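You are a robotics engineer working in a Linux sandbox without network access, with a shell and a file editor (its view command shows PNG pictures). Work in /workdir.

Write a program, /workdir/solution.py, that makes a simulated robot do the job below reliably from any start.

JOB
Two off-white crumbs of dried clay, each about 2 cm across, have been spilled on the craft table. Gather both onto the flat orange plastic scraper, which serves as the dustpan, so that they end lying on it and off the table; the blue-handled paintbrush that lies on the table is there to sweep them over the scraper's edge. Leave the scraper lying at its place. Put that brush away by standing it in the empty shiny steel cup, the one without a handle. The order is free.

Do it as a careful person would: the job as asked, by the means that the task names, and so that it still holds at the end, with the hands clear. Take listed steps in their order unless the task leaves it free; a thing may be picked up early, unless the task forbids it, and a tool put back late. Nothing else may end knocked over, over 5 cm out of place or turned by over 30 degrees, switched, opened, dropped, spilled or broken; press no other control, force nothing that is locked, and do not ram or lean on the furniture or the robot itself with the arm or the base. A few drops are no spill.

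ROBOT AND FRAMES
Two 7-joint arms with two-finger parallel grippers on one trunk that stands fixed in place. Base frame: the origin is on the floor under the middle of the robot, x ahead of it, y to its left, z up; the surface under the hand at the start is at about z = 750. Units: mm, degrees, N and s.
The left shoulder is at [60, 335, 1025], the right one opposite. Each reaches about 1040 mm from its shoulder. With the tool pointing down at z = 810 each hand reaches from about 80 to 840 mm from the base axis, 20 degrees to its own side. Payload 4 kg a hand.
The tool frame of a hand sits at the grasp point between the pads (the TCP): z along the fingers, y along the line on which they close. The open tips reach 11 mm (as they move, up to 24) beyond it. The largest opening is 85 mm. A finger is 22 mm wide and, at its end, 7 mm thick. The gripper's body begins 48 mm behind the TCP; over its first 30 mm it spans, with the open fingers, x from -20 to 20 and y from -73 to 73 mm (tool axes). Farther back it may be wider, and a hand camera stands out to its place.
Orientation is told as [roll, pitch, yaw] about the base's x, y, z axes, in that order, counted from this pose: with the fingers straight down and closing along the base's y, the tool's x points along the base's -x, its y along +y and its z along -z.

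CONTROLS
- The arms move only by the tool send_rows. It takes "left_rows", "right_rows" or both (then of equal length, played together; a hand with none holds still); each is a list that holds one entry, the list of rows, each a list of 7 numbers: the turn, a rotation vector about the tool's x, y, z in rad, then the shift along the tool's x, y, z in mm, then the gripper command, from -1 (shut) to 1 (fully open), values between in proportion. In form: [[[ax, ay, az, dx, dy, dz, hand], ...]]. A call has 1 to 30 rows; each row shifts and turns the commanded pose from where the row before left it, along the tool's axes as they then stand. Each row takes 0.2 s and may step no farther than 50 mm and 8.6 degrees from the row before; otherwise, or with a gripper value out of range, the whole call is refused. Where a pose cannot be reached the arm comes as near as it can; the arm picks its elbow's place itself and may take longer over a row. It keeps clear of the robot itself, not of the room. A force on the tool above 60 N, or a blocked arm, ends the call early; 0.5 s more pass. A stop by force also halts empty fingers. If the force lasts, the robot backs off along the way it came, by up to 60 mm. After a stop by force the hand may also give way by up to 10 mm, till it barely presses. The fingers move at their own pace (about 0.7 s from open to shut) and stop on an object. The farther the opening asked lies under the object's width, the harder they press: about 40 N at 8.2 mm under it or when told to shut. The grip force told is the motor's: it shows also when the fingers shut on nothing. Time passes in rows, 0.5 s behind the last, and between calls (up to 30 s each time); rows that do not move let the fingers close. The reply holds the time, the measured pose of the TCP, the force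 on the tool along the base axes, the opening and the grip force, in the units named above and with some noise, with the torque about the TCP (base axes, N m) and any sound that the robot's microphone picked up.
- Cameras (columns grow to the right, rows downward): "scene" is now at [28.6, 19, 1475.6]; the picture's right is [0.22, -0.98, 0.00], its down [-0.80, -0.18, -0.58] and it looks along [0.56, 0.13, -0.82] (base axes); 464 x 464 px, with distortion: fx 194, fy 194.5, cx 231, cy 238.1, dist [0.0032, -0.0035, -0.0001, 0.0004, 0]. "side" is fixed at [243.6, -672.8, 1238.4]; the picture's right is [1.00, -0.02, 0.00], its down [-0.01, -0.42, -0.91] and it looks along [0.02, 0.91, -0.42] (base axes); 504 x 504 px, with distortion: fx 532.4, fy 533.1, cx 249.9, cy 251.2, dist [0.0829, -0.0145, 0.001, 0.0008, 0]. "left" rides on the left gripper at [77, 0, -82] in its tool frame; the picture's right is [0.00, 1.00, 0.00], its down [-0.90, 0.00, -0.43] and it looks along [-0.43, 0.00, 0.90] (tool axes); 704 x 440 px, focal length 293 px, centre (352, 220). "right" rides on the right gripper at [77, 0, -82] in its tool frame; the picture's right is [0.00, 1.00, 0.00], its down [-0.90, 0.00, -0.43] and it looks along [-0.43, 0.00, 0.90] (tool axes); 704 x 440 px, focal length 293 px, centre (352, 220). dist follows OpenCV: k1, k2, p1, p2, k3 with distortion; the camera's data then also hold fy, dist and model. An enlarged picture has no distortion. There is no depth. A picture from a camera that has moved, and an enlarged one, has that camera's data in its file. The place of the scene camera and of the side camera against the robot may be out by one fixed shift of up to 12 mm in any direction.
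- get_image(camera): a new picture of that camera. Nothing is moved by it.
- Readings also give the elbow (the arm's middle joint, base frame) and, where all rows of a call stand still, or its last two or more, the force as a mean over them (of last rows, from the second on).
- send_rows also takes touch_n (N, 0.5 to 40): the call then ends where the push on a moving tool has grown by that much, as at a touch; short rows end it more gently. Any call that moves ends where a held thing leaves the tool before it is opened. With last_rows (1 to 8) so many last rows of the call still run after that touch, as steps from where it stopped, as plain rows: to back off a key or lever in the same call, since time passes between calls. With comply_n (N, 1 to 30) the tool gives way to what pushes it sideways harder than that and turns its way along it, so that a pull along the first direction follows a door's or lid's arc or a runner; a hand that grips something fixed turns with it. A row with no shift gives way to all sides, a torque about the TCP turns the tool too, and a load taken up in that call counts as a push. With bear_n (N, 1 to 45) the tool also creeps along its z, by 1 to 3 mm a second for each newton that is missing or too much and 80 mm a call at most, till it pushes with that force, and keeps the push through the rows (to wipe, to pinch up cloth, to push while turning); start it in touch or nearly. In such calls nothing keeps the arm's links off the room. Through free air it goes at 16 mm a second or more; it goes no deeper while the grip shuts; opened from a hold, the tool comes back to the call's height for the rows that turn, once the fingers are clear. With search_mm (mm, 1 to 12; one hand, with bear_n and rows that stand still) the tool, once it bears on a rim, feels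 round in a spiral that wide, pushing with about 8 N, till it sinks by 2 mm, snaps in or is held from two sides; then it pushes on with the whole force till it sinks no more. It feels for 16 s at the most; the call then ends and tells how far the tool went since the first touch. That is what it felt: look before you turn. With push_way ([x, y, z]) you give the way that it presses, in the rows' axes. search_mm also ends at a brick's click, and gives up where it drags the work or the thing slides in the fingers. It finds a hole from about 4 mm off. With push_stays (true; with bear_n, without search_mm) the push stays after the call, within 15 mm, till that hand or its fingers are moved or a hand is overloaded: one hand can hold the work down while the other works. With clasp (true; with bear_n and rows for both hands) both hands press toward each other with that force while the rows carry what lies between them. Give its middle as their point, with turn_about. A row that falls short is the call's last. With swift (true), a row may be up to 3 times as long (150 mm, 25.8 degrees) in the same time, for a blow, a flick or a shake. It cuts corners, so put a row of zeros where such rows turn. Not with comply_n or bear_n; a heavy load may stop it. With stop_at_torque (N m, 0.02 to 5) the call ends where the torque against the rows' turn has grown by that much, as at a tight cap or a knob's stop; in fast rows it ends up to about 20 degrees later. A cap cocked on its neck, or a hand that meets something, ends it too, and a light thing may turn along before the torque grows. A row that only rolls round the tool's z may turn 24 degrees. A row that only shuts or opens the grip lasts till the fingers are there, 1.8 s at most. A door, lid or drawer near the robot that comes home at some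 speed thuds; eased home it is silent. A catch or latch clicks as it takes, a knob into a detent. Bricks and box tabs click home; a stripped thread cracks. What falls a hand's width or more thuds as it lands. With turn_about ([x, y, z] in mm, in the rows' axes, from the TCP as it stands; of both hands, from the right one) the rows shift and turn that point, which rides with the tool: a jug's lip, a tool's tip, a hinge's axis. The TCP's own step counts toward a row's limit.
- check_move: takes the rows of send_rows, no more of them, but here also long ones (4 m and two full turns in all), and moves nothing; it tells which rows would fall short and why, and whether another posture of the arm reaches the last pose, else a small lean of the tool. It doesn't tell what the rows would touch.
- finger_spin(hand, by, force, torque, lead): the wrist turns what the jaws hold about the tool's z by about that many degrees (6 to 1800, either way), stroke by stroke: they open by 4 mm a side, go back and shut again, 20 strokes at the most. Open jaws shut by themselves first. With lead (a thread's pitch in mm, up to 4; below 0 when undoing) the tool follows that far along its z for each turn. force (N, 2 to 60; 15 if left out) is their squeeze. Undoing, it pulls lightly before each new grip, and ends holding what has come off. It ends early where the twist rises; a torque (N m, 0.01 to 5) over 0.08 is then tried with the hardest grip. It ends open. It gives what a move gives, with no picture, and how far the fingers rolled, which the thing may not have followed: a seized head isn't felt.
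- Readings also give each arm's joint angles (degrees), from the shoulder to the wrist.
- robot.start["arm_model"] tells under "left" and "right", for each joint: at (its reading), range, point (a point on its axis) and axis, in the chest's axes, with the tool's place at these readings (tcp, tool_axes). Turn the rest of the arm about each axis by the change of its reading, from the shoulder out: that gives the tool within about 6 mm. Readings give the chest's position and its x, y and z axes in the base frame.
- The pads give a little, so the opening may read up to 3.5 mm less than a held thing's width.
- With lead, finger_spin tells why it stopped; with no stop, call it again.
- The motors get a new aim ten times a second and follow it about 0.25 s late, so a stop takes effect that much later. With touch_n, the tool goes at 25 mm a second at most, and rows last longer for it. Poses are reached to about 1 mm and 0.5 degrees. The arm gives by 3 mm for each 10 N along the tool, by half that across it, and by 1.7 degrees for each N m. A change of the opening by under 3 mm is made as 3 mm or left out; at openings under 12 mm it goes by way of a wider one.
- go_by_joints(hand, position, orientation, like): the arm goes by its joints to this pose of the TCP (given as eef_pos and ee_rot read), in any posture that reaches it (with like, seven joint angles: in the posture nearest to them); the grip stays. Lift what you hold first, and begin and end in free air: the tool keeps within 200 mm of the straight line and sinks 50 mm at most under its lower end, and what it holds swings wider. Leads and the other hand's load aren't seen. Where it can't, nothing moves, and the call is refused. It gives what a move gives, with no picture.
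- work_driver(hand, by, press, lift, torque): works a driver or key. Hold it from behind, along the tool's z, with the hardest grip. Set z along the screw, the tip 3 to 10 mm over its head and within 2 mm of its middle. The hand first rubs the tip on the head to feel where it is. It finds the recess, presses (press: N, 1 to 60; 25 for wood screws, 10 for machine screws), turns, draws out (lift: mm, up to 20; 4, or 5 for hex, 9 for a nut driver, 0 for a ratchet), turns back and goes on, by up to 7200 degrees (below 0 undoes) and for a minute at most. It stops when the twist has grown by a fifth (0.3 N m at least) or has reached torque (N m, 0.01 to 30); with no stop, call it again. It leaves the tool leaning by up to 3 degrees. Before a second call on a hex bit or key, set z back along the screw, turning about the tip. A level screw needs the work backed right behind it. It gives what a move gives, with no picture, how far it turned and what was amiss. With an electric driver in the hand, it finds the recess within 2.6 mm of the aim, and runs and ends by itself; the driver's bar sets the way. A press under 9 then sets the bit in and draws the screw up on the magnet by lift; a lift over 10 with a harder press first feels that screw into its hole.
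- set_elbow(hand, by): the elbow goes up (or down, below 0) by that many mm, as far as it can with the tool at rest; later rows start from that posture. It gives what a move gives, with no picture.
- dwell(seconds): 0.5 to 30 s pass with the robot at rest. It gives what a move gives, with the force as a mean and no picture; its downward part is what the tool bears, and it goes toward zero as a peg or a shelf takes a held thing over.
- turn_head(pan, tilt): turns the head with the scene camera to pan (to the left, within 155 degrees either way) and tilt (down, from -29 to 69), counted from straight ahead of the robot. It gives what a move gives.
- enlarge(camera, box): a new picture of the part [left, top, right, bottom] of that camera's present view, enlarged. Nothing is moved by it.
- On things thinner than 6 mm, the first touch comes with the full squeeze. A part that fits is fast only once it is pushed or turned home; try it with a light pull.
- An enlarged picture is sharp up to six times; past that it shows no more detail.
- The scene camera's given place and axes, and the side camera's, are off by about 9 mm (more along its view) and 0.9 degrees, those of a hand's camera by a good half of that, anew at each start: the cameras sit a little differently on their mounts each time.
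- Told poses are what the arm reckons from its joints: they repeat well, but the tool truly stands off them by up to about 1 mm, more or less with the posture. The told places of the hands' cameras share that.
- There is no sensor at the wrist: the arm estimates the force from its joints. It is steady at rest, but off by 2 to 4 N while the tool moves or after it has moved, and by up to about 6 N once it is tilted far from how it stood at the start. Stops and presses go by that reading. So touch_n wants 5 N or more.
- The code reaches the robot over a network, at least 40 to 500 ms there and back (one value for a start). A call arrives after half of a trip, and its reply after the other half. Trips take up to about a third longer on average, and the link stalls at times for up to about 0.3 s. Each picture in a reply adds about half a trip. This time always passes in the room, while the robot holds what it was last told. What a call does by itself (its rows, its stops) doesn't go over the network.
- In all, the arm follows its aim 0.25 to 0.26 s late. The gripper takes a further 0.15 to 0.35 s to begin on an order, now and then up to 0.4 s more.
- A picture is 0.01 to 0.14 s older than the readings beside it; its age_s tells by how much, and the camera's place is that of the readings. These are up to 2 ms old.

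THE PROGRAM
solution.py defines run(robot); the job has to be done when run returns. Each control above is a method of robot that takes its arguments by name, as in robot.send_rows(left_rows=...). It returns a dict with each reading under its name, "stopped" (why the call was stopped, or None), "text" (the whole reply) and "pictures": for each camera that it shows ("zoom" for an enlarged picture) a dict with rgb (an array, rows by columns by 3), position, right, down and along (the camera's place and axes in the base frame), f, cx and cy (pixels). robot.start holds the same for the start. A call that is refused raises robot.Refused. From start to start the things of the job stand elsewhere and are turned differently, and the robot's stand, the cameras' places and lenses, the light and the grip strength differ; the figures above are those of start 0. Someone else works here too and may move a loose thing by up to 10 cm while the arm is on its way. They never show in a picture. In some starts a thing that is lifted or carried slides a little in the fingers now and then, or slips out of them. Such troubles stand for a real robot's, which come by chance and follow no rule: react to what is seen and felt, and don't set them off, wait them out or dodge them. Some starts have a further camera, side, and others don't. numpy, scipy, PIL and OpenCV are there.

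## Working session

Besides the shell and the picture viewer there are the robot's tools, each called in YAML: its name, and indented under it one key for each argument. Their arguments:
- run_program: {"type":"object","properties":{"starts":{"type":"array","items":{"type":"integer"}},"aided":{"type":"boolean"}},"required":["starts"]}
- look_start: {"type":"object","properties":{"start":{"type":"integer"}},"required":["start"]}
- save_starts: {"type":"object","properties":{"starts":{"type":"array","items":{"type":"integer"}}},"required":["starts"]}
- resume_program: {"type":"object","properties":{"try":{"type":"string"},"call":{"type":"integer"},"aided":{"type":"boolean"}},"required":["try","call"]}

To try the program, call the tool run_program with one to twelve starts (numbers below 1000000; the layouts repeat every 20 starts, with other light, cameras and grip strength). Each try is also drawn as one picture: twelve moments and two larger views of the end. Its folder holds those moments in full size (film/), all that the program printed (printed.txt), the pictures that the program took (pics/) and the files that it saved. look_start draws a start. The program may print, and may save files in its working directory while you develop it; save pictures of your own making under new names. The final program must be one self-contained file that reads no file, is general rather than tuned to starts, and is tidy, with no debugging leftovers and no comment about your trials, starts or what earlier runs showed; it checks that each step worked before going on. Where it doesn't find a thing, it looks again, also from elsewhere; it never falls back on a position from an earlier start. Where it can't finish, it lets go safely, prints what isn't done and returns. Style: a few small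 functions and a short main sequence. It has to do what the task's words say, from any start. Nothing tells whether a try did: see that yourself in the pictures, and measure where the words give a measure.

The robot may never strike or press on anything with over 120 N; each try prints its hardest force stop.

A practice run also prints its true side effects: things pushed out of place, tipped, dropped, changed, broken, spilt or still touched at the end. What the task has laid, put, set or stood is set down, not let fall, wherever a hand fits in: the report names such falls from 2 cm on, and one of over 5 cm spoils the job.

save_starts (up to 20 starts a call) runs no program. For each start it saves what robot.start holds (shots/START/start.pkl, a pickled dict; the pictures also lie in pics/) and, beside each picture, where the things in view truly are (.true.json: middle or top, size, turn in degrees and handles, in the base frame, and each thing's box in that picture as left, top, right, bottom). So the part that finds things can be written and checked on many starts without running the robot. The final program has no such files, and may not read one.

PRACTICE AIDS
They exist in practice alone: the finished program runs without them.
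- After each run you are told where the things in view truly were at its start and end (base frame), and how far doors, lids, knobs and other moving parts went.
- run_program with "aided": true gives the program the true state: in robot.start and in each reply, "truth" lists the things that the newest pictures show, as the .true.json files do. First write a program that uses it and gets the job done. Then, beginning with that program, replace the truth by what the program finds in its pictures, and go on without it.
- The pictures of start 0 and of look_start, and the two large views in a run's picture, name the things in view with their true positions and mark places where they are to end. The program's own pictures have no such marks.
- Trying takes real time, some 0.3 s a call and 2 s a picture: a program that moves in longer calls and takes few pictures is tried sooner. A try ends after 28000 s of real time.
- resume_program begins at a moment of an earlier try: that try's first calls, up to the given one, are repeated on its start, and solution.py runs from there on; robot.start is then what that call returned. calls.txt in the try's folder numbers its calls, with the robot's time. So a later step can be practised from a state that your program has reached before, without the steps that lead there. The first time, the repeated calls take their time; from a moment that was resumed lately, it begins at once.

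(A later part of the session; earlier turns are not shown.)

```bash
cd /workdir && sed -n 1,520p solution.py
```

```text
"""Sweep two clay crumbs onto the scraper with the paintbrush, then stand the brush in the cup.

One hand sweeps with the side of the brush's head and looks through its own camera before and after
every stroke. The other hand pins the scraper while a crumb goes over its edge.
Lengths are in mm and angles in degrees; points are in the base frame unless said otherwise.
"""
from collections import namedtuple
from functools import partial
from itertools import cycle, islice, product

import cv2
import numpy as np
from scipy.ndimage import grey_closing
from scipy.optimize import least_squares
from scipy.sparse.csgraph import dijkstra
from scipy.spatial.transform import Rotation

TABLE = 750.0
UP = np.array([0.0, 0.0, 1.0])

# The things of the job.
CUP_TOP, CUP_RADIUS = TABLE + 90, 41.0
BRUSH_LENGTH, HEAD_LENGTH, BRISTLE_LENGTH, BRUSH_RADIUS = 175.0, 40.0, 15.0, 4.0
CRUMB_TOP, CRUMB_RADIUS = TABLE + 15, 10.0
CLUTTER_TOP = TABLE + 125
# The scraper's half width at each depth behind its edge.
SCRAPER = np.array([(0, 23.7), (4, 23.7), (13.5, 19.1), (26.5, 8.8), (40.5, 7.2), (74, 9.4),
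                    (92.5, 7.6), (97, 0)])

# The robot. Balls are (x, y, z, radius) in tool axes; posts are (x, y, radius, top).
TOOL_DOWN = np.diag([-1.0, 1.0, -1.0])
UPPER_ARM, FOREARM, WRIST_BACK, ARM_RADIUS = 420.0, 314.0, 309.5, 70.0
SHORTEST_SPAN, LONGEST_SPAN = 262.0, 708.0    # from the shoulder to the wrist
HAND_BALLS = np.array([(0, 0, 11, 13), (0, 16, -10, 15), (0, -16, -10, 15), (0, 34, -32, 18),
                       (0, -34, -32, 18), (0, 48, -52, 20), (0, -48, -52, 20), (0, 0, -80, 42),
                       (0, 0, -130, 46), (0, 0, -185, 48), (0, 0, -245, 50), (0, 0, -305, 58),
                       (80, 0, -97, 26), (-50, 0, -100, 28), (70, 0, -165, 34)], float)
ROBOT_POSTS = [(60, 335, 82, 1500), (60, -335, 82, 1500), (0, 0, 55, 1500)]
# Points of an open fingertip on the inner and on the upper edge that a hand's camera shows.
FINGER_EDGES = np.array([(4.3, 42.6, 11.0), (9.3, 46.0, 10.0)])


class Trouble(Exception):
    """A step did not work out."""


class OutOfReach(Trouble):
    """A move was not made, since the arm cannot make it."""


# ---------------------------------------------------------------- geometry

def wrap(degrees):
    return (degrees + 180.0) % 360.0 - 180.0


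def bearing(vector):
    return np.degrees(np.arctan2(vector[..., 1], vector[..., 0]))


def way(degrees):
    angle = np.radians(degrees)
    return np.stack([np.cos(angle), np.sin(angle), np.zeros_like(angle)], axis=-1)


def at_height(points, z):
    return points + np.multiply.outer(z - points[..., 2], UP)


def gap(a, b):
    return np.linalg.norm(a[..., :2] - b[..., :2], axis=-1)


def off_line(points, start, end):
    """Distance, seen from above, from points to the line between start and end."""
    line, offset = (end - start)[..., :2], (points - start)[..., :2]
    part = np.clip((offset * line).sum(-1) / np.maximum((line * line).sum(-1), 1e-6), 0, 1)
    return np.linalg.norm(offset - part[..., None] * line, axis=-1)


def angle_between(a, b):
    return np.degrees(np.arctan2(np.linalg.norm(np.cross(a, b), axis=-1), (a * b).sum(-1)))


def plane(xs, ys, z):
    return np.stack(np.broadcast_arrays(xs[:, None], ys[None, :], z), axis=-1)


def combinations(*choices):
    return [column.ravel() for column in np.meshgrid(*choices, indexing="ij")]


def turn(axis, degrees):
    return Rotation.from_rotvec(np.radians(degrees)[..., None] * axis).as_matrix()


def attitude(heading, tilt=0.0):
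    """Tool axes with the camera's side toward heading and the fingers tilted that way."""
    return turn(UP, heading + 180.0) @ turn((0, 1, 0), tilt) @ TOOL_DOWN


def placed(position, axes, points):
    """Base-frame places of points given in tool axes, for one pose or many."""
    return position[..., None, :] + points[:, :3] @ np.swapaxes(axes, -1, -2)


def apart(first, second):
    """The least gap between two sets of balls."""
    offsets = first[..., :, None, :3] - second[..., None, :, :3]
    gaps = np.linalg.norm(offsets, axis=-1) - first[..., :, None, 3] - second[..., None, :, 3]
    return gaps.min(axis=(-1, -2))


def fingertip(axes):
    """The point of the shut fingertips that meets a table first (tool axes)."""
    return np.array([10.0, 6.5, 0.0]) * np.tanh(-9 * axes[..., 2, :]) + 24.0 * UP


class Pose:
    """A place on the table with a heading; depth runs along the heading, side to its left."""

    def __init__(self, point, heading):
        self.point, self.heading = at_height(point, TABLE), float(heading)

    def at(self, depth, side=0.0, height=0.0):
        return (self.point + np.multiply.outer(depth, way(self.heading))
                + np.multiply.outer(side, way(self.heading + 90)) + height * UP)

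    def shifted(self, shift):
        return Pose(self.point + shift, self.heading)

    def local(self, points):
        offset = points - self.point
        return offset @ way(self.heading), offset @ way(self.heading + 90)


def scraper_margin(scraper, points):
    """How far points lie inside the scraper's outline; below zero outside it."""
    depth, side = scraper.local(points)
    slant = np.where((depth > 4) & (depth < 27), 0.82, 1.0)
    inward = slant * (np.interp(depth, *SCRAPER.T) - np.abs(side))
    ends = np.minimum(depth, SCRAPER[-1, 0] - depth)
    return np.where((inward < 0) & (ends < 0), -np.hypot(inward, ends), np.minimum(inward, ends))


# ---------------------------------------------------------------- seeing

def sample(image, pixels):
    """An image's values at a table of pixels."""
    parts = np.array_split(pixels.astype(np.float32), 1 + len(pixels) // 30000)
    return np.concatenate([cv2.remap(image, part, None, cv2.INTER_LINEAR, borderMode=cv2.BORDER_REPLICATE)
                           for part in parts])


class View:
    """A picture with its camera's place, corrected by what is known of the camera's mount."""

    def __init__(self, picture, mount):
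        self.image = np.log(picture["rgb"].astype(np.float32) + 10)
        self.axes = np.stack([picture[k] for k in ("right", "down", "along")], axis=1)
        self.position = picture["position"] + self.axes @ mount[:3]
        self.axes = self.axes @ turn(UP, mount[3])
        self.focal = picture["f"]
        self.centre = np.array([picture["cx"], picture["cy"]]) - 0.5

    def pixel(self, points):
        local = (points - self.position) @ self.axes
        return self.centre + self.focal * local[..., :2] / np.maximum(local[..., 2:], 1.0)

    def point(self, pixels, z):
        slope = (np.asarray(pixels, float) - self.centre) / self.focal
        ray = slope @ self.axes[:, :2].T + self.axes[:, 2]
        return self.position + ray * (z - self.position[2]) / ray[..., 2:]

    def sees(self, points, margin=4):
        pixels = self.pixel(points)
        return ((pixels > margin) & (pixels < np.array(self.image.shape[1::-1]) - margin)).all(-1)

    def colours(self, points):
        """Log colours at an array of points."""
        return sample(self.image, self.pixel(points).reshape(-1, points.shape[-2], 2)).reshape(points.shape)

    def from_above(self, z, cell=1.0):
        """A grid of points at one height round the picture's middle, and its colours."""
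        middle, half = self.point(self.centre, z), 0.95 * (self.position[2] - z)
        grid = plane(*(np.arange(v - half, v + half, cell) for v in middle[:2]), z)
        return grid, cv2.GaussianBlur(self.colours(grid), (0, 0), 0.8)


def peaks(grid, strength, least, size):
    """(strength, middle) of the strongest places in a map."""
    found = []
    while strength.max() > least and len(found) < 6:
        peak = np.unravel_index(strength.argmax(), strength.shape)
        distance = gap(grid, grid[peak])
        near = distance < size / 2.5
        weight = np.maximum(strength[near] - 0.8 * strength[peak], 0)
        found.append((float(strength[peak]), weight @ grid[near] / weight.sum()))
        strength[distance < size] = 0
    return found


RADII, SPOKES = np.arange(0.5, 14, dtype=np.float32), way(np.arange(0, 360, 11.25))[:, :2]


def circles(view, points, radii):
    """Pixels of circles round each point, square to the line of sight."""
    rays = points - view.position
    first = np.cross(rays, view.axes[:, 0])
    middles = view.pixel(points)[:, None]
    spans = np.stack([view.pixel(points + axis / np.linalg.norm(axis, axis=1, keepdims=True))
                      for axis in (first, np.cross(rays, first))], axis=1) - middles
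    offsets = np.multiply.outer(radii, SPOKES).reshape(-1, 2)
    return np.float32(offsets) @ np.float32(spans) + np.float32(middles)


def roundness(shades):
    """How much of a crisp round outline shows in shades on circles, from 0 to 1."""
    outward = np.abs(shades[:, 7:] - shades[:, 5:-2]) / 2
    arcs = 4 * np.pi * RADII[:, None] / len(SPOKES)
    onward = np.abs(np.roll(shades, 1, 2) - np.roll(shades, -1, 2)) / arcs
    edge = np.maximum(outward - 2 * onward[:, 6:-1], 0)
    edge = np.max([edge[:, :-2], edge[:, 1:-1], edge[:, 2:]], axis=0)
    return (edge / (edge + 0.01)).mean(axis=2).max(axis=1)


def dome_likeness(shades):
    """How well shades on circles fall off like those of a dome, against what is left over."""
    radii = RADII[:shades.shape[1], None] * np.ones(len(SPOKES))
    weights = np.sqrt(radii / radii.sum()).ravel()
    shapes = np.stack([radii ** 0, radii * SPOKES[:, 0], radii * SPOKES[:, 1], -radii ** 2.5])
    basis = np.linalg.qr((shapes.reshape(4, -1) * weights).T)[0]
    values = shades.reshape(len(shades), -1) * weights
    parts = values @ basis
    rest = (values ** 2).sum(axis=1) - (parts ** 2).sum(axis=1)
    return parts[:, 3] * np.sign(basis[0, 3]) / np.sqrt(np.abs(rest) + 0.012 ** 2)


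def see_crumbs(view, allowed, least):
    """Crumbs are pale, round and domed, with the light table or the scraper round them."""
    distance = view.position[2] - TABLE
    middle, offsets = view.point(view.centre, TABLE), np.arange(-230, 230, max(distance / 160, 1.4))
    grid = plane(middle[0] + offsets, middle[1] + offsets, TABLE + 7)
    chosen = view.sees(grid, 12) & allowed(grid)
    if not chosen.any():
        return []
    inside, outside = (sample(view.image, circles(view, grid[chosen], radius)) for radius in (2.5, 14.0))
    red, _, blue = inside.mean(axis=1).T
    ground = np.percentile(outside[..., 0], 30, axis=1)
    light = np.minimum(red, ground) - np.percentile(view.image[..., 0], 80)
    shade = cv2.GaussianBlur(view.image[..., 1:].mean(axis=2), (0, 0), max(0.45 * view.focal / distance, 0.5))
    shades = sample(shade, circles(view, grid[chosen], RADII)).reshape(-1, len(RADII), len(SPOKES))
    dome = np.max([dome_likeness(shades[:, :size]) for size in (7, 8, 10)], axis=0)
    strength = np.zeros(chosen.shape)
    strength[chosen] = (roundness(shades) + np.clip(dome, 0, 3) / 10) * ((light > -0.8) & (red - blue < 0.5))
    return peaks(grid, strength, least, 15)


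def see_cups(view):
    """The steel cup is dark just inside its rim, nearly all the way round."""
    cell = 1.5
    grid, colours = view.from_above(CUP_TOP, cell)
    outside, inside = (np.stack([np.roll(colours[..., 0], np.rint(spoke * radius / cell).astype(int), (0, 1))
                                 for spoke in SPOKES[::2]])
                       for radius in (CUP_RADIUS + 3.5, CUP_RADIUS - 4.5))
    darker = cv2.GaussianBlur(np.sort(outside - inside, axis=0)[:8].mean(axis=0), (0, 0), 1.0)
    return peaks(grid, darker * view.sees(grid, 30), 0.05, CUP_RADIUS)


def see_brushes(view):
    """A lying brush: (strength, pose at the handle's end, heading toward the bristles)."""
    grid, colours = view.from_above(TABLE + BRUSH_RADIUS)
    blueness = colours[..., 2] - colours[..., 0]
    blue = (blueness - cv2.blur(blueness, (41, 41)) > 0.3) & (blueness > 0) & view.sees(grid)
    _, labels, stats, _ = cv2.connectedComponentsWithStats(
        cv2.dilate(blue.astype(np.uint8), np.ones((5, 5))))
    found = []
    for label in 1 + np.flatnonzero(stats[1:, cv2.CC_STAT_AREA] > 600):
        patch = (labels == label) & blue
        points = grid[patch & (blueness > 0.35 * np.percentile(blueness[patch], 75))]
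        if len(points) < 300:
            continue
        line = Pose(points.mean(axis=0), bearing(np.linalg.eigh(np.cov(points[:, :2].T))[1][:, 1]))
        along, across = line.local(points)
        if abs(np.ptp(along) - (BRUSH_LENGTH - HEAD_LENGTH)) > 16 or across.std() > 3.5:
            continue
        ends = [Pose(line.at(along.max()), line.heading), Pose(line.at(along.min()), line.heading + 180)]
        heads = [streak(view, end) for end in ends]
        end = ends[int(np.argmax(heads))]
        found.append((abs(heads[0] - heads[1]), Pose(end.at(HEAD_LENGTH - BRUSH_LENGTH), end.heading)))
    return found


def streak(view, line):
    """How much a line of the brush head's length stands out from the table beside it."""
    left, middle, right = view.colours(np.stack(
        [line.at(np.arange(4, HEAD_LENGTH - 3), side, BRUSH_RADIUS) for side in (8, 0, -8)]))
    return float(np.minimum(np.abs(middle - left), np.abs(middle - right)).max(axis=1).mean())


def see_scrapers(view):
    """The scraper: (strength, pose at the middle of its edge, heading toward the handle)."""
    cell = 2.0
    grid, colours = view.from_above(TABLE + 2, cell)
    disc = cv2.getStructuringElement(cv2.MORPH_ELLIPSE, (17, 17))
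    orange = cv2.morphologyEx(colours[..., 0] - colours[..., 1], cv2.MORPH_TOPHAT, disc)
    orange = np.clip(orange / 0.1, 0, 1) * view.sees(grid)
    patch = plane(*[np.arange(-30, 31) * cell] * 2, TABLE)
    guesses = []
    for heading in range(0, 360, 8):
        margin = scraper_margin(Pose(-48 * way(heading), heading), patch)
        inside, around = margin > 0, (margin < -2) & (margin > -10)
        match = cv2.filter2D(orange, -1, inside / inside.sum() - around / around.sum())
        peak = np.unravel_index(match.argmax(), match.shape)
        guesses.append((match[peak], Pose(grid[peak] - 48 * way(heading), heading)))
    strength, guess = max(guesses, key=lambda entry: entry[0])
    return [fit_scraper(view, guess)] if strength > 0.4 else []


def fit_scraper(view, guess):
    """Lays the scraper's outline on the picture's edges: (share of it that shows, pose)."""
    depths, across = np.arange(4.0, 96, 3), np.arange(-21.0, 22, 2)
    widths = np.interp(depths, *SCRAPER.T)
    outline = np.concatenate([depths + 1j * widths, depths - 1j * widths, 2 + 1j * across]) - 40
    normals = np.concatenate([1j + 0 * depths, -1j + 0 * depths, -1 + 0 * across])
    pairs = np.stack([outline - 1.3 * normals, outline + 1.3 * normals])
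    best = np.array([*guess.at(40)[:2], guess.heading])
    offsets = np.mgrid[-4:5, -4:5, -4:5].reshape(3, -1).T
    for step in (1.5, 1.0, 0.3):
        poses = best + step * offsets
        spots = (pairs * np.exp(1j * np.radians(poses[:, 2, None, None]))
                 + (poses[:, 0] + 1j * poses[:, 1])[:, None, None])
        colours = view.colours(np.stack([spots.real, spots.imag, TABLE + 2 + 0 * spots.real], -1))
        contrast = (colours[:, 0] - colours[:, 1]) @ np.float32([1.0, -0.7, -0.3])
        scores = (contrast / (np.abs(contrast) + 0.15)).mean(axis=1)
        best = poses[scores.argmax()]
    shown = float(np.mean(contrast[scores.argmax()] > 0.03))
    return shown, Pose(Pose(best, best[2]).at(-40), best[2])


def steepest_drop(profile):
    drop = np.maximum(-np.diff(profile), 0) ** 2 + 1e-9
    near = np.flatnonzero(np.abs(np.arange(len(drop)) - drop.argmax()) <= 3)
    return 0.5 + np.average(near, weights=drop[near])


def camera_mount(pictures, position, axes):
    """The hand camera's shift and roll, from where the open fingertips stand in its pictures."""
    light = np.max([p["rgb"].mean(axis=2) for p in pictures], axis=0)
    middle, seen = light.shape[1] // 2, []
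    for side in (-1, 1):
        half = light[200:, middle + 30 * side::side]
        top = steepest_drop(half[:135, :160].min(axis=1))
        inner = steepest_drop(half[int(top) + 5:int(top) + 15, :160].mean(axis=0))
        seen += [middle + side * (30 + inner), 200 + top]
    points = position + np.concatenate([FINGER_EDGES * (1, -1, 1), FINGER_EDGES]) @ axes.T

    def misfit(mount):
        return View(pictures[-1], mount).pixel(points)[[0, 1, 2, 3], [0, 1, 0, 1]] - seen

    mount = least_squares(misfit, np.zeros(4)).x
    return mount if np.abs(mount).max() < 20 and abs(mount[3]) < 3 else np.zeros(4)


def strongest(sightings):
    return max(sightings, key=lambda sighting: sighting[0])[1] if sightings else None


def pooled(sightings, radius):
    """Joins sightings of the same thing; gives (summed strength, middle), the strongest first."""
    things = []
    while sightings:
        groups = [[s for s in sightings if gap(s[1], point) < radius] for _, point in sightings]
        group = max(groups, key=lambda members: sum(s[0] for s in members))
        strengths = [s[0] for s in group]
        things.append((sum(strengths), np.average([s[1] for s in group], axis=0, weights=strengths)))
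        sightings = [s for s in sightings if not any(s is member for member in group)]
    return things


def behind_cup(view, cup, points):
    """Whether the cup covers points on the table in this view."""
    part = min((CUP_TOP - TABLE) / (view.position[2] - TABLE), 1.0)
    return off_line(cup, points, points + part * (view.position - points)) < CUP_RADIUS + 4


class Table:
    """The clear part of the table: from its front edge to the other things that stand on it."""
    CELL = 2.0
    XS, YS = np.arange(140.0, 720, CELL), np.arange(-640.0, 640, CELL)

    def __init__(self, views, cup, brush, scraper):
        grid = plane(self.XS, self.YS, TABLE)
        known = ((off_line(grid, brush.point, brush.at(BRUSH_LENGTH)) < 16)
                 | (scraper_margin(scraper, grid) > -10) | (gap(grid, cup) < CUP_RADIUS + 14))
        nearest = np.argmin([np.abs(self.YS - view.position[1]) for view in views], axis=0)
        edges = np.zeros(known.shape, bool)
        for index, view in enumerate(views):
            colours = cv2.blur(view.colours(grid), (3, 1))
            step = np.abs(np.roll(colours, 1, 0) - np.roll(colours, -1, 0)).max(axis=2)
            hidden = cv2.dilate(behind_cup(view, cup, grid).astype(np.uint8), np.ones((7, 7))) > 0
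            edges |= (step > 0.12) & (nearest == index) & view.sees(grid) & ~known & ~hidden
        middle = views[0].position[0]
        share = edges[:, np.abs(self.YS) < 450].mean(axis=1) * (self.XS < middle)
        self.front = float(self.XS[np.flatnonzero(share >= 0.6 * share.max())[-1]] - 2)
        far = np.where(edges & (grid[..., 0] > middle), grid[..., 0], self.XS[-1]).min(axis=0)
        clear = grid[..., 0] < grey_closing(far, 17) + 2
        clear[:, [0, -1]] = False
        self.distances = cv2.distanceTransform(clear.astype(np.uint8), cv2.DIST_L2, 5) * self.CELL

    def room(self, points):
        """Distance from points to the other things on the table."""
        cells = np.rint((points[..., :2] - (self.XS[0], self.YS[0])) / self.CELL).astype(int)
        cells = np.clip(cells, 0, np.array(self.distances.shape) - 1)
        return self.distances[cells[..., 0], cells[..., 1]]


def brush_marks(view, position, axes):
    """Where the bristles and the handle of a held brush end, counted from its tip's due place."""
    lines = GRIP.point(np.arange(BRUSH_LENGTH)) + np.arange(-3.0, 3.5, 0.75)[:, None, None] * (0, 1, 0)
    red, green, blue = cv2.blur(view.colours(position + lines @ axes.T), (3, 2)).T
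    fading = np.convolve(np.median((red - green)[:36, 2:-2], axis=1), [-1] * 4 + [1] * 4, "valid")
    handle = (blue - green)[110:].max(axis=1)
    shows = np.flatnonzero(handle > max(0.3 * handle[:30].max(), 0.12))
    return np.array([4 + fading.argmax(), 111 + shows.max(initial=0)])


def brush_in_cup(view, cup):
    """Whether the blue handle shows in the cup's mouth, seen from above."""
    grid, colours = view.from_above(CUP_TOP)
    blue = (colours[..., 2] - colours[..., 0] > 0.3) & (gap(grid, cup) < CUP_RADIUS + 10)
    return blue.sum() > 40


# ---------------------------------------------------------------- planning

SLOPE = 7.0         # of the brush while it sweeps
CONTACT = 21.0      # how far behind its tip the brush meets a crumb
TIP_CONTACT = 9.0   # the same where there is no room for that
SWEEP_HEIGHT = 7.5  # of the brush's axis there
TOUCH = 12.0        # from the brush's axis to the middle of a crumb that it pushes
LEAD = 8.0          # how far behind a crumb the brush is lowered
HOVER = 26.0        # how far it is raised between strokes
STROKE = 125.0      # the longest stroke
AT_EDGE = -9.5      # depth of a crumb that lies against the scraper's edge
# From there the brush rises as it goes on, which rolls the crumb over the edge. A ramp runs from one
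# (way, height) to another; a crumb that stays in front of the edge gets the next, lower and longer one.
RAMPS = np.array([[(4, -1), (28, 1)], [(4, -2), (33, 0.4)], [(4, -3), (35, -0.4)]])
LANDING = 17.0      # depth at which it comes to rest
NECK = 41.0         # depth at which the first crumb is out of the second one's way
PIN_DEPTH = 83.0    # where the other hand presses on the scraper
SAFE_MARGIN = 4.5   # a crumb's middle lies at least so far inside the scraper's outline
LEAN = 20.0         # of the brush in the cup
FAN = np.arange(-90.0, 91, 30)  # the ways in which a hand may lean, about a wanted one
SWAP_COST = 500.0   # of passing the brush to the other hand, in mm of sweeping
ROOMY, TIGHT = 320.0, 800.0     # costs up to which a sweep over the edge is easy, and still possible

# A hold is the side to which the brush points, the hand's roll about it, and the place of contact.
Stroke = namedtuple("Stroke", "arm crumb goal hold")
Entry = namedtuple("Entry", "cost stroke pinner position axes")
Slide = namedtuple("Slide", "cost arm position axes shift")


class Grip:
    """How the brush lies between the fingers: how far its tip stands out, and at what angle."""

    def __init__(self, reach, angle):
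        axes = attitude(0.0, angle)
        self.reach, self.angle = reach, angle
        self.pinch = fingertip(axes) + (BRUSH_RADIUS - 1) * axes[2]
        points = self.point(np.array([3.0, 11, 20, 30, 42, 85, 102, 120, 137, 154, 171]))
        self.balls = np.vstack([HAND_BALLS, np.insert(points, 3, BRUSH_RADIUS, axis=1)])

    def point(self, back):
        """Points on the brush's axis, so far behind its tip (tool axes)."""
        return self.pinch + np.multiply.outer(self.reach - back, way(self.angle)[[0, 2, 1]])

    def pose(self, points, back, heading, slope=0.0, roll=0.0):
        """The tool pose that brings a point of the brush to points, its tip sloping down that way."""
        level = attitude(heading, self.angle - slope)
        axes = turn(level @ (self.point(0) - self.point(1)), roll) @ level
        return points - (axes @ self.point(back)[..., None])[..., 0], axes

    def lying(self, tips, heading):
        """The tool pose for a brush that lies on the table."""
        return self.pose(at_height(tips, TABLE + BRUSH_RADIUS), 0.0, heading)


GRIP = Grip(63.0, 0.0)


def hovering(position, axes):
    """A tool position drawn back along the fingers, from which the brush hides no crumb beside it."""
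    return position - HOVER * axes[..., 2]


def squeeze(clearance, wanted=8.0):
    """The cost of passing so close to something; endless where it would be touched."""
    return np.where(clearance < 0, np.inf, 3 * np.maximum(wanted - clearance, 0) ** 2)


def hold_cost(hold):
    return 2.0 * np.abs(hold[1]) + 25.0 * (CONTACT - hold[2])


def lag(hold):
    """How far the brush gives way backward in a rolled hand as a crumb tips up under it."""
    return 15.0 * np.tan(np.radians(np.abs(hold[1])))


def post_gap(post, starts, ends, radii):
    """The least gap between an upright post and balls on straight ways."""
    x, y, radius, top = post
    beside = off_line(np.array([x, y, 0.0]), starts, ends) - radius
    return (np.maximum(beside, np.minimum(starts, ends)[..., 2] - top) - radii).min(axis=-1)


class Scene:
    """What is known of the table and of the things on it."""
```

```bash
cd /workdir && sed -n 520,1040p solution.py
```

```text
    def __init__(self, table, cup, scraper, brush, crumbs):
        self.table, self.cup, self.scraper, self.brush, self.crumbs = table, cup, scraper, brush, crumbs

    def margins(self):
        return scraper_margin(self.scraper, np.array(self.crumbs))

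    def is_aboard(self, crumb):
        return scraper_margin(self.scraper, crumb) > 0.5 and self.scraper.local(crumb)[0] > 3

    def loose_crumbs(self):
        return [crumb for crumb in self.crumbs if not self.is_aboard(crumb)]

    def post(self, crumb):
        """A crumb as something in the way; one on the scraper stands higher and is given more room."""
        return *crumb[:2], CRUMB_RADIUS, CRUMB_TOP + (3 if self.is_aboard(crumb) else -3)

    def along_brush(self):
        return self.brush.at(np.linspace(0, BRUSH_LENGTH, 10))

    def move_scraper(self, pose):
        """Takes note that the scraper lies elsewhere now, with what is on it."""
        self.crumbs = [pose.at(*self.scraper.local(crumb)) if self.is_aboard(crumb) else crumb
                       for crumb in self.crumbs]
        self.scraper = pose

    def open_table(self, view, points):
        """Whether points lie on the clear part of the table, and in sight."""
        return ((points[..., 0] > self.table.front + 2) & (self.table.room(points) > 6)
                & (np.abs(points[..., 1]) < 465) & ~behind_cup(view, self.cup, points))

    def clearance(self, starts, ends, radii, crumbs):
        """The least gap between balls on straight ways and all that stands on the table."""
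        posts = [(*self.cup[:2], CUP_RADIUS + 3, CUP_TOP + 3), *ROBOT_POSTS, *map(self.post, crumbs)]
        room = np.min([self.table.room(p) for p in (starts, (starts + ends) / 2, ends)], axis=0)
        gaps = (np.maximum(room, np.minimum(starts, ends)[..., 2] - CLUTTER_TOP) - radii).min(axis=-1)
        return np.min([gaps, *(post_gap(post, starts, ends, radii) for post in posts)], axis=0)

    def move_cost(self, arm, first, last, axes, balls, crumbs):
        """The cost of a level move of the tool, by its reach and by what it comes near."""
        starts, ends = placed(first, axes, balls), placed(last, axes, balls)
        strain = np.maximum(arm.strain(first, axes), arm.strain(last, axes))
        return strain + squeeze(self.clearance(starts, ends, balls[:, 3], crumbs))

    def stroke_poses(self, starts, goals, hold):
        """First and last position, and the axes, of the tool as it pushes crumbs to goals."""
        (side, roll, contact), heading = hold, bearing(goals - starts)
        first, last = starts - (TOUCH + LEAD) * way(heading), goals - TOUCH * way(heading)
        enters = (self.scraper.local(starts)[0] < 3) & (scraper_margin(self.scraper, goals) > 0)
        height = TABLE + SWEEP_HEIGHT + 1.5 * (self.passes_scraper(starts, goals, hold) & ~enters)
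        position, axes = GRIP.pose(at_height(first, height), contact, heading + 90 * side, SLOPE, roll)
        return position, position + at_height(last - first, 0.0), axes

    def passes_scraper(self, starts, goals, hold):
        """Whether the brush's head goes over the scraper in a stroke."""
        heading = bearing(goals - starts)
        line = np.linspace(starts - (TOUCH + LEAD) * way(heading), goals - TOUCH * way(heading), 6)
        tips = line + np.asarray(hold[2])[..., None] * way(heading + 90 * hold[0])
        return scraper_margin(self.scraper, np.concatenate([line, tips])).max(axis=0) > -7

    def stroke_cost(self, arm, starts, goals, hold, other):
        """The other crumb must not be touched; the brush may at worst sweep it along the table."""
        first, last, axes = self.stroke_poses(starts, goals, hold)
        lowered, ended = placed(first, axes, GRIP.balls), placed(last, axes, GRIP.balls)
        post = self.post(other)
        crumb = [at_height(p, TABLE + 7)[:, None] for p in (starts + 0.3 * (goals - starts), goals)]
        landing, passing = (squeeze(post_gap(post, lowered, ends, GRIP.balls[:, 3]) + 1, 6.0)
                            for ends in (lowered, ended))
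        return (self.move_cost(arm, first, last, axes, GRIP.balls, []) + hold_cost(hold)
                + self.move_cost(arm, hovering(first, axes), hovering(last, axes), axes, HAND_BALLS, []) / 4
                + squeeze(post_gap(post, lowered[:, :3], ended[:, :3], HAND_BALLS[:3, 3]), 0.0)
                + squeeze(self.clearance(*crumb, CRUMB_RADIUS - 5, [other]), 11.0)
                + landing + np.minimum(passing, np.inf if self.is_aboard(other) else 900)
                + 20 * self.passes_scraper(starts, goals, hold))

    def best_strokes(self, arm, starts, goals, other):
        """For each push the cost of the best way to hold the brush, and that hold."""
        holds = np.column_stack(combinations([1, -1], [0.0, 30.0, -30.0], [CONTACT, TIP_CONTACT]))
        costs = np.full((len(holds), len(starts)), np.inf)
        for index in np.argsort(hold_cost(holds.T), kind="stable"):
            open_ = costs.min(axis=0) > hold_cost(holds[index]) + 1
            if open_.any():
                costs[index, open_] = self.stroke_cost(arm, starts[open_], goals[open_], holds[index], other)
        return costs.min(axis=0), holds[costs.argmin(axis=0)]

    def drag_cost(self, starts, goals):
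        """The cost of a crumb's way past the scraper and along the table's front edge."""
        points = starts + np.linspace(0, 1, 9)[1:, None, None] * (goals - starts)
        cost = 0.0
        for room, wanted in ((lambda p: -scraper_margin(self.scraper, p), 16.0),
                             (lambda p: p[..., 0] - self.table.front, 19.0)):
            needed = np.minimum(room(starts) + 0.25 * gap(points, starts), np.clip(room(goals), 15, wanted))
            cost = cost + squeeze((room(points) - needed).min(axis=0) + 1, 10.0) / 3
        return cost

    def entry_goals(self, starts):
        """Where strokes over the edge aim from these places, and how far that is off the middle."""
        depth, side = self.scraper.local(starts)
        miss = np.maximum(np.abs(side) - 0.15 * (LANDING - depth), 0)
        goals = self.scraper.at(LANDING + 0 * depth, miss * np.sign(side))
        return goals, np.where((depth > -55) & (depth < 13), miss, np.inf)

    def pin_spot(self):
        return self.scraper.at(PIN_DEPTH, 0, 2)

    def finger_poses(self, arm, spot, leanings, shift=0.0):
        """Costs, positions and axes for shut fingers on a spot, with the hand leaning one of these ways."""
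        yaws, leans, toward = combinations(np.arange(0.0, 360, 30), [12.0, 25.0, 38.0], leanings)
        axes = turn(way(toward + 90), leans) @ attitude(yaws)
        positions = spot - np.einsum("nij,nj->ni", axes, fingertip(axes))
        landing = self.move_cost(arm, positions, positions, axes, HAND_BALLS, self.crumbs)
        drawing = self.move_cost(arm, positions, positions + shift, axes, HAND_BALLS, self.loose_crumbs())
        costs = np.maximum(landing, drawing) + leans + arm.strain(at_height(positions, TABLE + 150), axes)
        return [values[np.isfinite(costs)] for values in (costs, positions, axes)]

    def plan_slide(self, arms, holder, spot, leanings, shift):
        """The best way, if any, to put shut fingers on a spot and draw them along."""
        slides = [Slide(cost + SWAP_COST * (arm is holder), arm, position, axes, shift) for arm in arms
                  for cost, position, axes in zip(*self.finger_poses(arm, spot, leanings, shift))]
        return min(slides, key=lambda slide: slide.cost, default=None)

    def can_shift(self, points, radii, shift, crumbs):
        """Whether a flat thing, given as balls, can be slid so far over the table."""
        before, during = (self.clearance(points, ends, radii, crumbs) for ends in (points, points + shift))
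        return (during > min(before - 1, 0)
                and (points + shift)[:, 0].min() > min(self.table.front + 20, points[:, 0].min()) - 1)

    def plan_shift(self, arms, holder, shift):
        """The slide, if there is one, that shifts the scraper so far with what lies on it."""
        loose = self.loose_crumbs() + ([] if holder else list(self.along_brush()))
        depths, sides = np.array([(6.0, 12), (6, -12), (25, 0), (45, 0), (65, 0), (88, 0)]).T
        if not self.can_shift(self.scraper.at(depths, sides), 12.0, shift, loose):
            return None
        return self.plan_slide(arms, holder, self.pin_spot(), np.arange(0.0, 360, 30), shift)

    def plan_entry(self, arm, pinner, other, crumb=None):
        """The best way over the edge for a crumb where it lies, or else from the best place."""
        sides, rolls, contacts, depths = combinations([1, -1], [0.0, 18.0, 35.0], [CONTACT], [-22.0, -15.0])
        holds = sides, -sides * rolls, contacts     # rolled backward, the brush gives way and does not jam
        starts = self.scraper.at(depths) if crumb is None else crumb + 0 * way(depths)
        goals, misses = self.entry_goals(starts)
        costs = self.stroke_cost(arm, starts, goals, holds, other) + 8 * (22 + depths) + 55 * (rolls == 0)
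        costs[misses > 2] = np.inf
        first, last, axes = self.stroke_poses(starts, goals, holds)
        last += (lag(holds) + np.ptp(RAMPS[:, 1, 0]))[:, None] * way(self.scraper.heading)
        pin_costs, pins, pin_axes = self.finger_poses(pinner, self.pin_spot(), self.scraper.heading + FAN)
        approach = [pins, pins + 60 * UP, *np.linspace(pins + 120 * UP, pinner.rest, 6)[:3]]
        pinning, *coming = (pinner.body(place, pin_axes, HAND_BALLS) for place in approach)
        best = Entry(np.inf, Stroke(arm, self.scraper.at(-22), None, None), None, None, None)
        for i in np.argsort(costs):
            if not costs[i] < best.cost or not len(pins):
                break
            places = last[i], hovering(last[i], axes[i]), hovering(first[i], axes[i])
            done, lifted, waiting = (arm.body(place, axes[i], GRIP.balls) for place in places)
            gaps = [apart(pinning, done), apart(pinning, lifted), *(apart(c, waiting) for c in coming)]
            totals = costs[i] + pin_costs + squeeze(np.min(gaps, axis=0) - 6, 30.0) / 10
            j = totals.argmin()
            if totals[j] < best.cost:
                stroke = Stroke(arm, starts[i], goals[i], np.array(holds)[:, i])
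                best = Entry(totals[j], stroke, pinner, pins[j], pin_axes[j])
        return best

    def is_free(self, places):
        """Whether a crumb could be left at these places."""
        return ((self.table.room(places) > 18) & (scraper_margin(self.scraper, places) < -18)
                & (places[:, 0] > self.table.front + 18))

    def waypoints(self, crumb):
        """Free places round a crumb, and between it and the scraper's edge."""
        grid = plane(np.arange(self.table.front + 24, 700, 36.0), np.arange(-468.0, 469, 36.0), TABLE)
        grid, edge = grid.reshape(-1, 3), self.scraper.point
        beside = self.scraper.at(*combinations([-26.0, -44.0], [-48.0, 48.0]))
        grid = np.vstack([beside, grid[gap(grid, crumb) + gap(grid, edge) < gap(crumb, edge) + 190],
                          at_height(crumb, TABLE) + 30 * way(np.arange(0.0, 360, 20))])
        return grid[self.is_free(grid) & (gap(grid, crumb) > 18)]

    def plan_way(self, holder, crumb, entries, other):
        """The first stroke of the cheapest way, if any, to where one of the two arms' entries starts."""
        arms, targets = zip(*[entry.stroke[:2] for entry in entries])
        nodes = np.vstack([at_height(crumb, TABLE), *targets, self.waypoints(crumb)])
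        count, lengths = len(nodes), gap(nodes[:, None], nodes)
        tails, heads = np.nonzero((lengths < STROKE) & (lengths > 3) & (np.arange(count) > 0))
        base = 50 + lengths[tails, heads] + self.drag_cost(nodes[tails], nodes[heads])
        tails, heads, base = (values[np.isfinite(base)] for values in (tails, heads, base))
        strokes = [self.best_strokes(arm, nodes[tails], nodes[heads], other) for arm in arms]
        graph = SWAP_COST * np.roll(np.eye(2 * count), count, axis=0)
        for layer, (costs, _) in enumerate(strokes):
            graph[layer * count + tails, layer * count + heads] = np.nan_to_num(base + costs, posinf=0)
        sources = [layer * count for layer, arm in enumerate(arms) if holder in (arm, None)]
        distances, before, _ = dijkstra(graph, indices=sources, return_predecessors=True, min_only=True)
        ends = [1, count + 2]
        totals = distances[ends] + [entry.cost for entry in entries]
        if not np.isfinite(totals.min()):
            return None
        node = ends[totals.argmin()]
        while before[node] % count:
            node = before[node]
        layer, head = divmod(node, count)
        index = np.flatnonzero((tails == 0) & (heads == head))[0]
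        return Stroke(arms[layer], crumb, nodes[head], strokes[layer][1][index])

    def lies_well(self, crumb, other):
        """Whether a crumb is safely on the scraper, and far enough in if the other has yet to follow."""
        depth, margin = self.scraper.local(crumb)[0], scraper_margin(self.scraper, crumb)
        if self.is_aboard(other):
            return margin > SAFE_MARGIN
        return margin > SAFE_MARGIN - 1 and depth > NECK - 6

    def single_stroke(self, arms, holder, crumb, other, goals, base):
        """The best stroke, if there is one, to any of some goals that have costs of their own."""
        options = []
        for arm in arms:
            costs, holds = self.best_strokes(arm, np.broadcast_to(crumb, goals.shape), goals, other)
            costs += base + SWAP_COST * (holder not in (arm, None))
            i = costs.argmin()
            options.append((costs[i], Stroke(arm, crumb, goals[i], holds[i])))
        cost, stroke = min(options, key=lambda option: option[0])
        return stroke if np.isfinite(cost) else None

    def plan_nudge(self, arms, holder, crumb, other):
        """A short stroke that takes a crumb on the scraper toward where it lies well."""
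        depths, sides = combinations(np.arange(9.0, 62, 2), [-8.0, -4.0, 0.0, 4.0, 8.0])
        goals = self.scraper.at(depths, sides)
        passed = crumb + np.linspace(0.3, 1, 5)[:, None, None] * (goals - crumb)
        if self.is_aboard(other):
            base = 2 * gap(crumb, goals)
        else:
            base = 4 * np.abs(depths - NECK) + 150 * (depths < NECK)
        if scraper_margin(self.scraper, crumb) > SAFE_MARGIN:
            base[depths < self.scraper.local(crumb)[0] + 6] = np.inf
        base += 3 * squeeze(scraper_margin(self.scraper, goals) - 6.5, 4.0)
        base += squeeze(scraper_margin(self.scraper, passed).min(axis=0) + 3, 11.0)
        base[gap(crumb, goals) < 3] = np.inf
        return self.single_stroke(arms, holder, crumb, other, goals, base)

    def plan_sweep(self, arms, holder, crumb, other, dearest=ROOMY):
        """The next stroke or entry for a crumb, unless its entry would cost more than dearest."""
        if self.is_aboard(crumb):
            return self.plan_nudge(arms, holder, crumb, other)
< truncated lines 240-263 >
... crumb can be swept with some room to spare."""
        turns = sorted(np.arange(-150.0, 181, 30), key=abs)
        for length, turned in zip(*combinations([40.0, 70.0, 110.0, 150.0], turns)):
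            shift = length * way(self.scraper.heading + turned)
            after = Scene(self.table, self.cup, self.scraper, self.brush, [crumb, other])
            after.move_scraper(self.scraper.shifted(shift))
            slide = self.plan_shift(arms, holder, shift)
            if slide and after.plan_sweep(arms, holder, *after.crumbs, 0.7 * dearest):
                return slide
        return None

    def plan_tight(self, *case):
        """A sweep with little room to spare, unless a slide of the scraper makes more."""
        action = self.plan_sweep(*case, TIGHT)
        return action and (self.plan_room(*case) or action)

    def plan(self, arms, holder):
        """The next stroke, entry or slide; None once both crumbs lie well on the scraper."""
        near, far = sorted(self.crumbs, key=lambda crumb: gap(crumb, self.scraper.at(-22)))
        both = (near, far), (far, near)
        loose = [pair for pair in both if not self.is_aboard(pair[0])]
        astray = [pair for pair in both if self.is_aboard(pair[0]) and not self.lies_well(*pair)]
        if not loose and not astray:
            return None
        for planner, pairs in ((self.plan_parting, astray and loose), (self.plan_sweep, astray),
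                               (self.plan_room, astray), (self.plan_sweep, loose), (self.plan_tight, loose),
                               (self.plan_parting, loose), (self.plan_room, loose),
                               (partial(self.plan_room, dearest=TIGHT), loose)):
            for crumb, other in pairs:
                action = planner(arms, holder, crumb, other)
                if action:
                    return action
        raise Trouble("there is no clear way from a crumb to its place on the scraper")

    def pick_cost(self, arm, grip, tips, headings):
        """The cost of taking up, or laying down, a brush whose tip lies there."""
        position, axes = grip.lying(tips, headings)
        return (self.move_cost(arm, position, position, axes, HAND_BALLS + (0, 0, 0, 3), self.crumbs)
                + arm.strain(at_height(position, TABLE + 150), axes)
                + 500 * (scraper_margin(self.scraper, position) > -20))

    def plan_pick(self, arm):
        """Which hand takes the brush, if any can, and how: best that one, in the working grip."""
        tip, heading = self.brush.at(BRUSH_LENGTH), self.brush.heading
        if self.pick_cost(arm, GRIP, tip, heading) < 400:
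            return arm, GRIP
        options = [(hand, Grip(reach, angle)) for hand in (arm, arm.partner)
                   for reach in (63.0, 87.0, 115.0, 140.0) for angle in (0.0, 20.0, -20.0)]
        costs = [self.pick_cost(hand, grip, tip, heading) + abs(grip.reach - 87) + 3 * abs(grip.angle)
                 for hand, grip in options]
        return options[int(np.argmin(costs))] if np.isfinite(min(costs)) else None

    def plan_freeing(self, arms):
        """A push from the side that takes the brush out to where a hand fits round it."""
        points, middle = self.along_brush(), self.brush.at(0.55 * BRUSH_LENGTH)
        for length, side in zip(*combinations([25.0, 50.0, 80.0], [90.0, -90.0])):
            heading = self.brush.heading + side
            shift = length * way(heading)
            after = Scene(self.table, self.cup, self.scraper, self.brush.shifted(shift), self.crumbs)
            if (self.can_shift(points, BRUSH_RADIUS, shift, self.crumbs) and after.plan_pick(arms[0])
                    and scraper_margin(self.scraper, points + shift).max() < -8):
                spot, push = middle - 22 * way(heading), shift + 18 * way(heading)
                slide = self.plan_slide(arms, None, spot, heading + FAN, push)
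                if slide:
                    return slide
        raise Trouble("no hand can take the brush where it lies")

    def plan_rest(self, giver, grip, taker):
        """A clear place where one hand can lay the brush down and one can take it up anew."""
        xs, ys, headings = combinations(np.arange(self.table.front + 50, 650, 30.0),
                                        np.arange(-330.0, 331, 30.0), np.arange(0.0, 360, 30))
        middles = np.column_stack([xs, ys, np.full(len(xs), TABLE + BRUSH_RADIUS)])
        line = middles[:, None] + np.linspace(-0.5, 0.5, 12)[:, None] * BRUSH_LENGTH * way(headings)[:, None]
        room = np.min([self.clearance(line, line, BRUSH_RADIUS, self.crumbs),
                       -scraper_margin(self.scraper, line).max(axis=1),
                       line[..., 0].min(axis=1) - self.table.front - 15], axis=0)
        costs = (squeeze(room - 18, 40.0) / 10 + gap(middles, giver.position)
                 + 0.5 * np.abs(wrap(headings - bearing(giver.axes[:, 0])))
                 + self.pick_cost(giver, grip, line[:, -1], headings)
                 + 3 * self.pick_cost(taker, GRIP, line[:, -1], headings))
        best = costs.argmin()
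        if not np.isfinite(costs[best]):
            raise Trouble("there is no clear place to lay the brush down")
        return Pose(line[best, 0], headings[best])

    def plan_stand(self, arm):
        """The cost and the tool pose of standing the brush in the cup, leaning on its rim."""
        headings = np.arange(0.0, 360, 15)
        feet = at_height(self.cup, TABLE + 4) + 2.0 * way(headings)
        positions, axes = GRIP.pose(feet, BRUSH_LENGTH, headings, LEAN - 90)
        drawn = positions - 50 * axes[..., 2]
        costs = (self.move_cost(arm, positions, at_height(drawn, positions[:, 2]), axes, HAND_BALLS[1:], [])
                 + arm.strain(drawn + 110 * UP, axes) + arm.strain(positions + 110 * UP, axes)
                 + 2 * np.abs(arm.twist(positions, axes)))
        for tilt in range(15, 75, 10):
            costs += squeeze(arm.bend(positions + 110 * UP, attitude(headings, tilt)) - 12, 20.0) / 3
        best = costs.argmin()
        return costs[best], positions[best], axes[best]


def read_scene(views, known, brush_lies):
    """The scene that a set of views from above shows; the table is mapped only the first time."""
    cups = pooled([cup for view in views for cup in see_cups(view)], 14)
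    scrapers = [found for view in views for found in see_scrapers(view) if found[0] > 0.72]
    brushes = [found for view in views for found in see_brushes(view)]
    if not cups or cups[0][0] < 0.7 or not scrapers or (brush_lies and not brushes):
        raise Trouble("the cup, the scraper or the brush is not to be seen")
    cup, scraper, brush = cups[0][1], strongest(scrapers), strongest(brushes) or known.brush
    scene = Scene(known.table if known else Table(views, cup, brush, scraper), cup, scraper, brush, [])
    crumbs = pooled([(strength - 0.68, point) for view in views for strength, point
                     in see_crumbs(view, lambda grid: scene.open_table(view, grid), 0.74)], 10)
    if len(crumbs) < 2:
        raise Trouble("a crumb is not to be seen")
    scene.crumbs = [point for _, point in crumbs[:2]]
    return scene


# ---------------------------------------------------------------- moving

def steps(start, end):
    return np.linspace(start, end, 1 + int(np.ceil(np.linalg.norm(end - start) / 44)))


class Arm:
    """One arm: keeps its commanded pose and turns paths of poses into rows."""

    def __init__(self, robot, name):
        self.robot, self.name = robot, name
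        self.side = 1 if name == "left" else -1
        self.shoulder = np.array([60.0, 335.0 * self.side, 1025.0])
        self.rest = self.aloft(340.0, 640.0)
        self.reply = robot.start
        self.position, self.axes = self.measured()
        self.command = 1.0
        self.partner = self.mount = None
        self.out_of_reach = []

    def aloft(self, x, outward):
        """A place high over the table, on this arm's side."""
        return np.array([x, outward * self.side, TABLE + 275])

    def reading(self, key):
        return np.array(self.reply[f"{self.name}_{key}"], float)

    def measured(self):
        rotation = Rotation.from_euler("xyz", self.reading("ee_rot"), degrees=True)
        return self.reading("eef_pos"), rotation.as_matrix() @ TOOL_DOWN

    def links(self, position, axes):
        """The upper arm and the forearm as vectors, for a tool pose reached with the elbow up."""
        wrist = position - WRIST_BACK * axes[..., 2] - self.shoulder
        span = np.linalg.norm(wrist, axis=-1, keepdims=True)
        along = (UPPER_ARM ** 2 - FOREARM ** 2 + span ** 2) / (2 * span)
        upward = UP - wrist * wrist[..., 2:] / span ** 2
        upward *= np.sqrt(np.maximum(UPPER_ARM ** 2 - along ** 2, 0) / upward[..., 2:])
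        upper = wrist * along / span + upward
        return upper, wrist - upper

    def body(self, position, axes, balls):
        """Balls that cover the hand and the arm."""
        upper, fore = (link[..., None, :] for link in self.links(position, axes))
        parts = np.arange(0, 1, 0.25)[:, None]
        links = self.shoulder + np.concatenate([parts * upper, upper + parts * fore], axis=-2)
        centres = np.concatenate([placed(position, axes, balls), links], axis=-2)
        return np.insert(centres, 3, np.append(balls[:, 3], [ARM_RADIUS] * 8), axis=-1)

    def twist(self, position, axes):
        """How far the camera's side is turned from the way that the forearm points."""
        return bearing(np.einsum("...i,...ij->...j", self.links(position, axes)[1], axes))

    def bend(self, position, axes):
        return angle_between(self.links(position, axes)[1], axes[..., 2])

    def strain(self, position, axes):
        """The cost of a pose near the end of the arm's reach or of its wrist's range."""
        span, bend = np.linalg.norm(sum(self.links(position, axes)), axis=-1), self.bend(position, axes)
        slack = np.min([LONGEST_SPAN - span, span - SHORTEST_SPAN, 3 * (113 - bend), 3 * (bend - 8),
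                        2 * (168 - np.abs(self.twist(position, axes)))], axis=0)
        failures = sum((gap(position, failed) < 35) & ((axes * failed_axes).sum(axis=(-1, -2)) > 2.9)
                       for failed, failed_axes in self.out_of_reach)
        return squeeze(np.where(failures > 1, -1.0, slack), 40.0) / 25

    def give_up(self, position, axes):
        self.out_of_reach.append((position, axes))
        raise OutOfReach(f"the {self.name} arm cannot get to a pose")

    def swing_to(self, position, axes):
        """Goes to a pose in free air by the joints, into the posture with the elbow up."""
        upper, fore = self.links(position, axes)
        heading = bearing(upper + fore)
        like = [-self.side * heading, 90 - angle_between(upper, way(heading)), 0, angle_between(upper, fore),
                0, angle_between(fore, axes[:, 2]), -self.side * self.twist(position, axes)]
        orientation = Rotation.from_matrix(axes @ TOOL_DOWN).as_euler("xyz", degrees=True)
        self.reply = self.robot.go_by_joints(hand=self.name, position=position.tolist(),
                                             orientation=orientation.tolist(), like=[float(v) for v in like])
        self.position, self.axes = self.measured()

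    def within_reach(self, position, axes):
        """The position, shifted toward the shoulder or away from it as far as the arm's span asks."""
        wrist = position - WRIST_BACK * axes[:, 2] - self.shoulder
        level = np.hypot(*wrist[:2])
        limits = np.sqrt(np.maximum(np.array([SHORTEST_SPAN, LONGEST_SPAN]) ** 2 - wrist[2] ** 2, 0))
        return position + (np.clip(level, *limits) - level) * way(bearing(wrist))

    def route(self, goal, axes, height):
        """Poses up to a height, across and down to a goal; the hand turns away from its wrist's stop."""
        start, end = (at_height(p, max(p[2], height)) for p in (self.position, goal))
        joint = -self.side * self.reading("joint angles")[6]
        wanted = self.twist(end, axes) - joint - wrap(self.twist(self.position, self.axes) - joint)
        swing = wanted + wrap(bearing(axes[:, 0]) - bearing(self.axes[:, 0]) - wanted)
        tilt = Rotation.from_matrix(self.axes.T @ turn(UP, -swing) @ axes).as_rotvec()
        degrees = abs(swing) + np.degrees(np.linalg.norm(tilt))
        parts = np.linspace(0, 1, 2 + int(max(np.linalg.norm(end - start) / 44, degrees / 8)))
        tilts = Rotation.from_rotvec(np.outer(parts, tilt)).as_matrix()
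        path = [(point, self.axes) for point in steps(self.position, start)[:-1]]
        path += zip(np.linspace(start, end, len(parts)), turn(UP, parts * swing) @ self.axes @ tilts)
        path += [(point, axes) for point in steps(end, goal)[1:]]
        return [path[0], *((self.within_reach(*pose), pose[1]) for pose in path[1:-1]), (goal, axes)]

    def tilting(self, position, heading, tilts):
        """Poses at about one place, with the hand tilted by these angles."""
        return [(self.within_reach(position, axes), axes) for axes in attitude(heading, np.array(tilts))]

    def rows(self, path, step, degrees=8.2):
        rows, position, axes = [], self.position, self.axes
        for goal, goal_axes in path:
            spin = Rotation.from_matrix(axes.T @ goal_axes).as_rotvec()
            count = int(np.ceil(max(np.linalg.norm(goal - position) / step,
                                    np.degrees(np.linalg.norm(spin)) / degrees, 1e-3)))
            for _ in range(count):
                shift = axes.T @ (goal - position) / count
                rows.append([float(v) for v in (*spin / count, *shift, self.command)])
                axes = axes @ Rotation.from_rotvec(spin / count).as_matrix()
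            position = goal
        return rows

    def send(self, rows, **options):
        self.reply = self.robot.send_rows(**{f"{self.name}_rows": [rows]}, **options)
        return self.reply["stopped"]

    def can_follow(self, path):
        stride = 1 + len(path) // 20
        rows = self.rows(path[:-1:stride] + path[-1:], 1000.0, 90.0)
        return "fall short" not in self.robot.check_move(**{f"{self.name}_rows": [rows]})["text"]

    def attempt(self, path, step=45.0, **options):
        """Runs along a path of poses; tells why it was stopped, if it was."""
        rows, stopped = self.rows(path, step), None
        while rows and not stopped:
            stopped, rows = self.send(rows[:30], **options), rows[30:]
        goal, goal_axes = path[-1]
        position, axes = self.measured()
        miss = Rotation.from_matrix(axes.T @ goal_axes)
        if stopped or np.linalg.norm(goal - position) > 5 or miss.magnitude() > 0.05:
            self.position, self.axes = position, axes
            return stopped or "it fell short"
        self.position = 0.7 * goal + 0.3 * position
        self.axes = axes @ Rotation.from_rotvec(0.7 * miss.as_rotvec()).as_matrix()
        return None
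```

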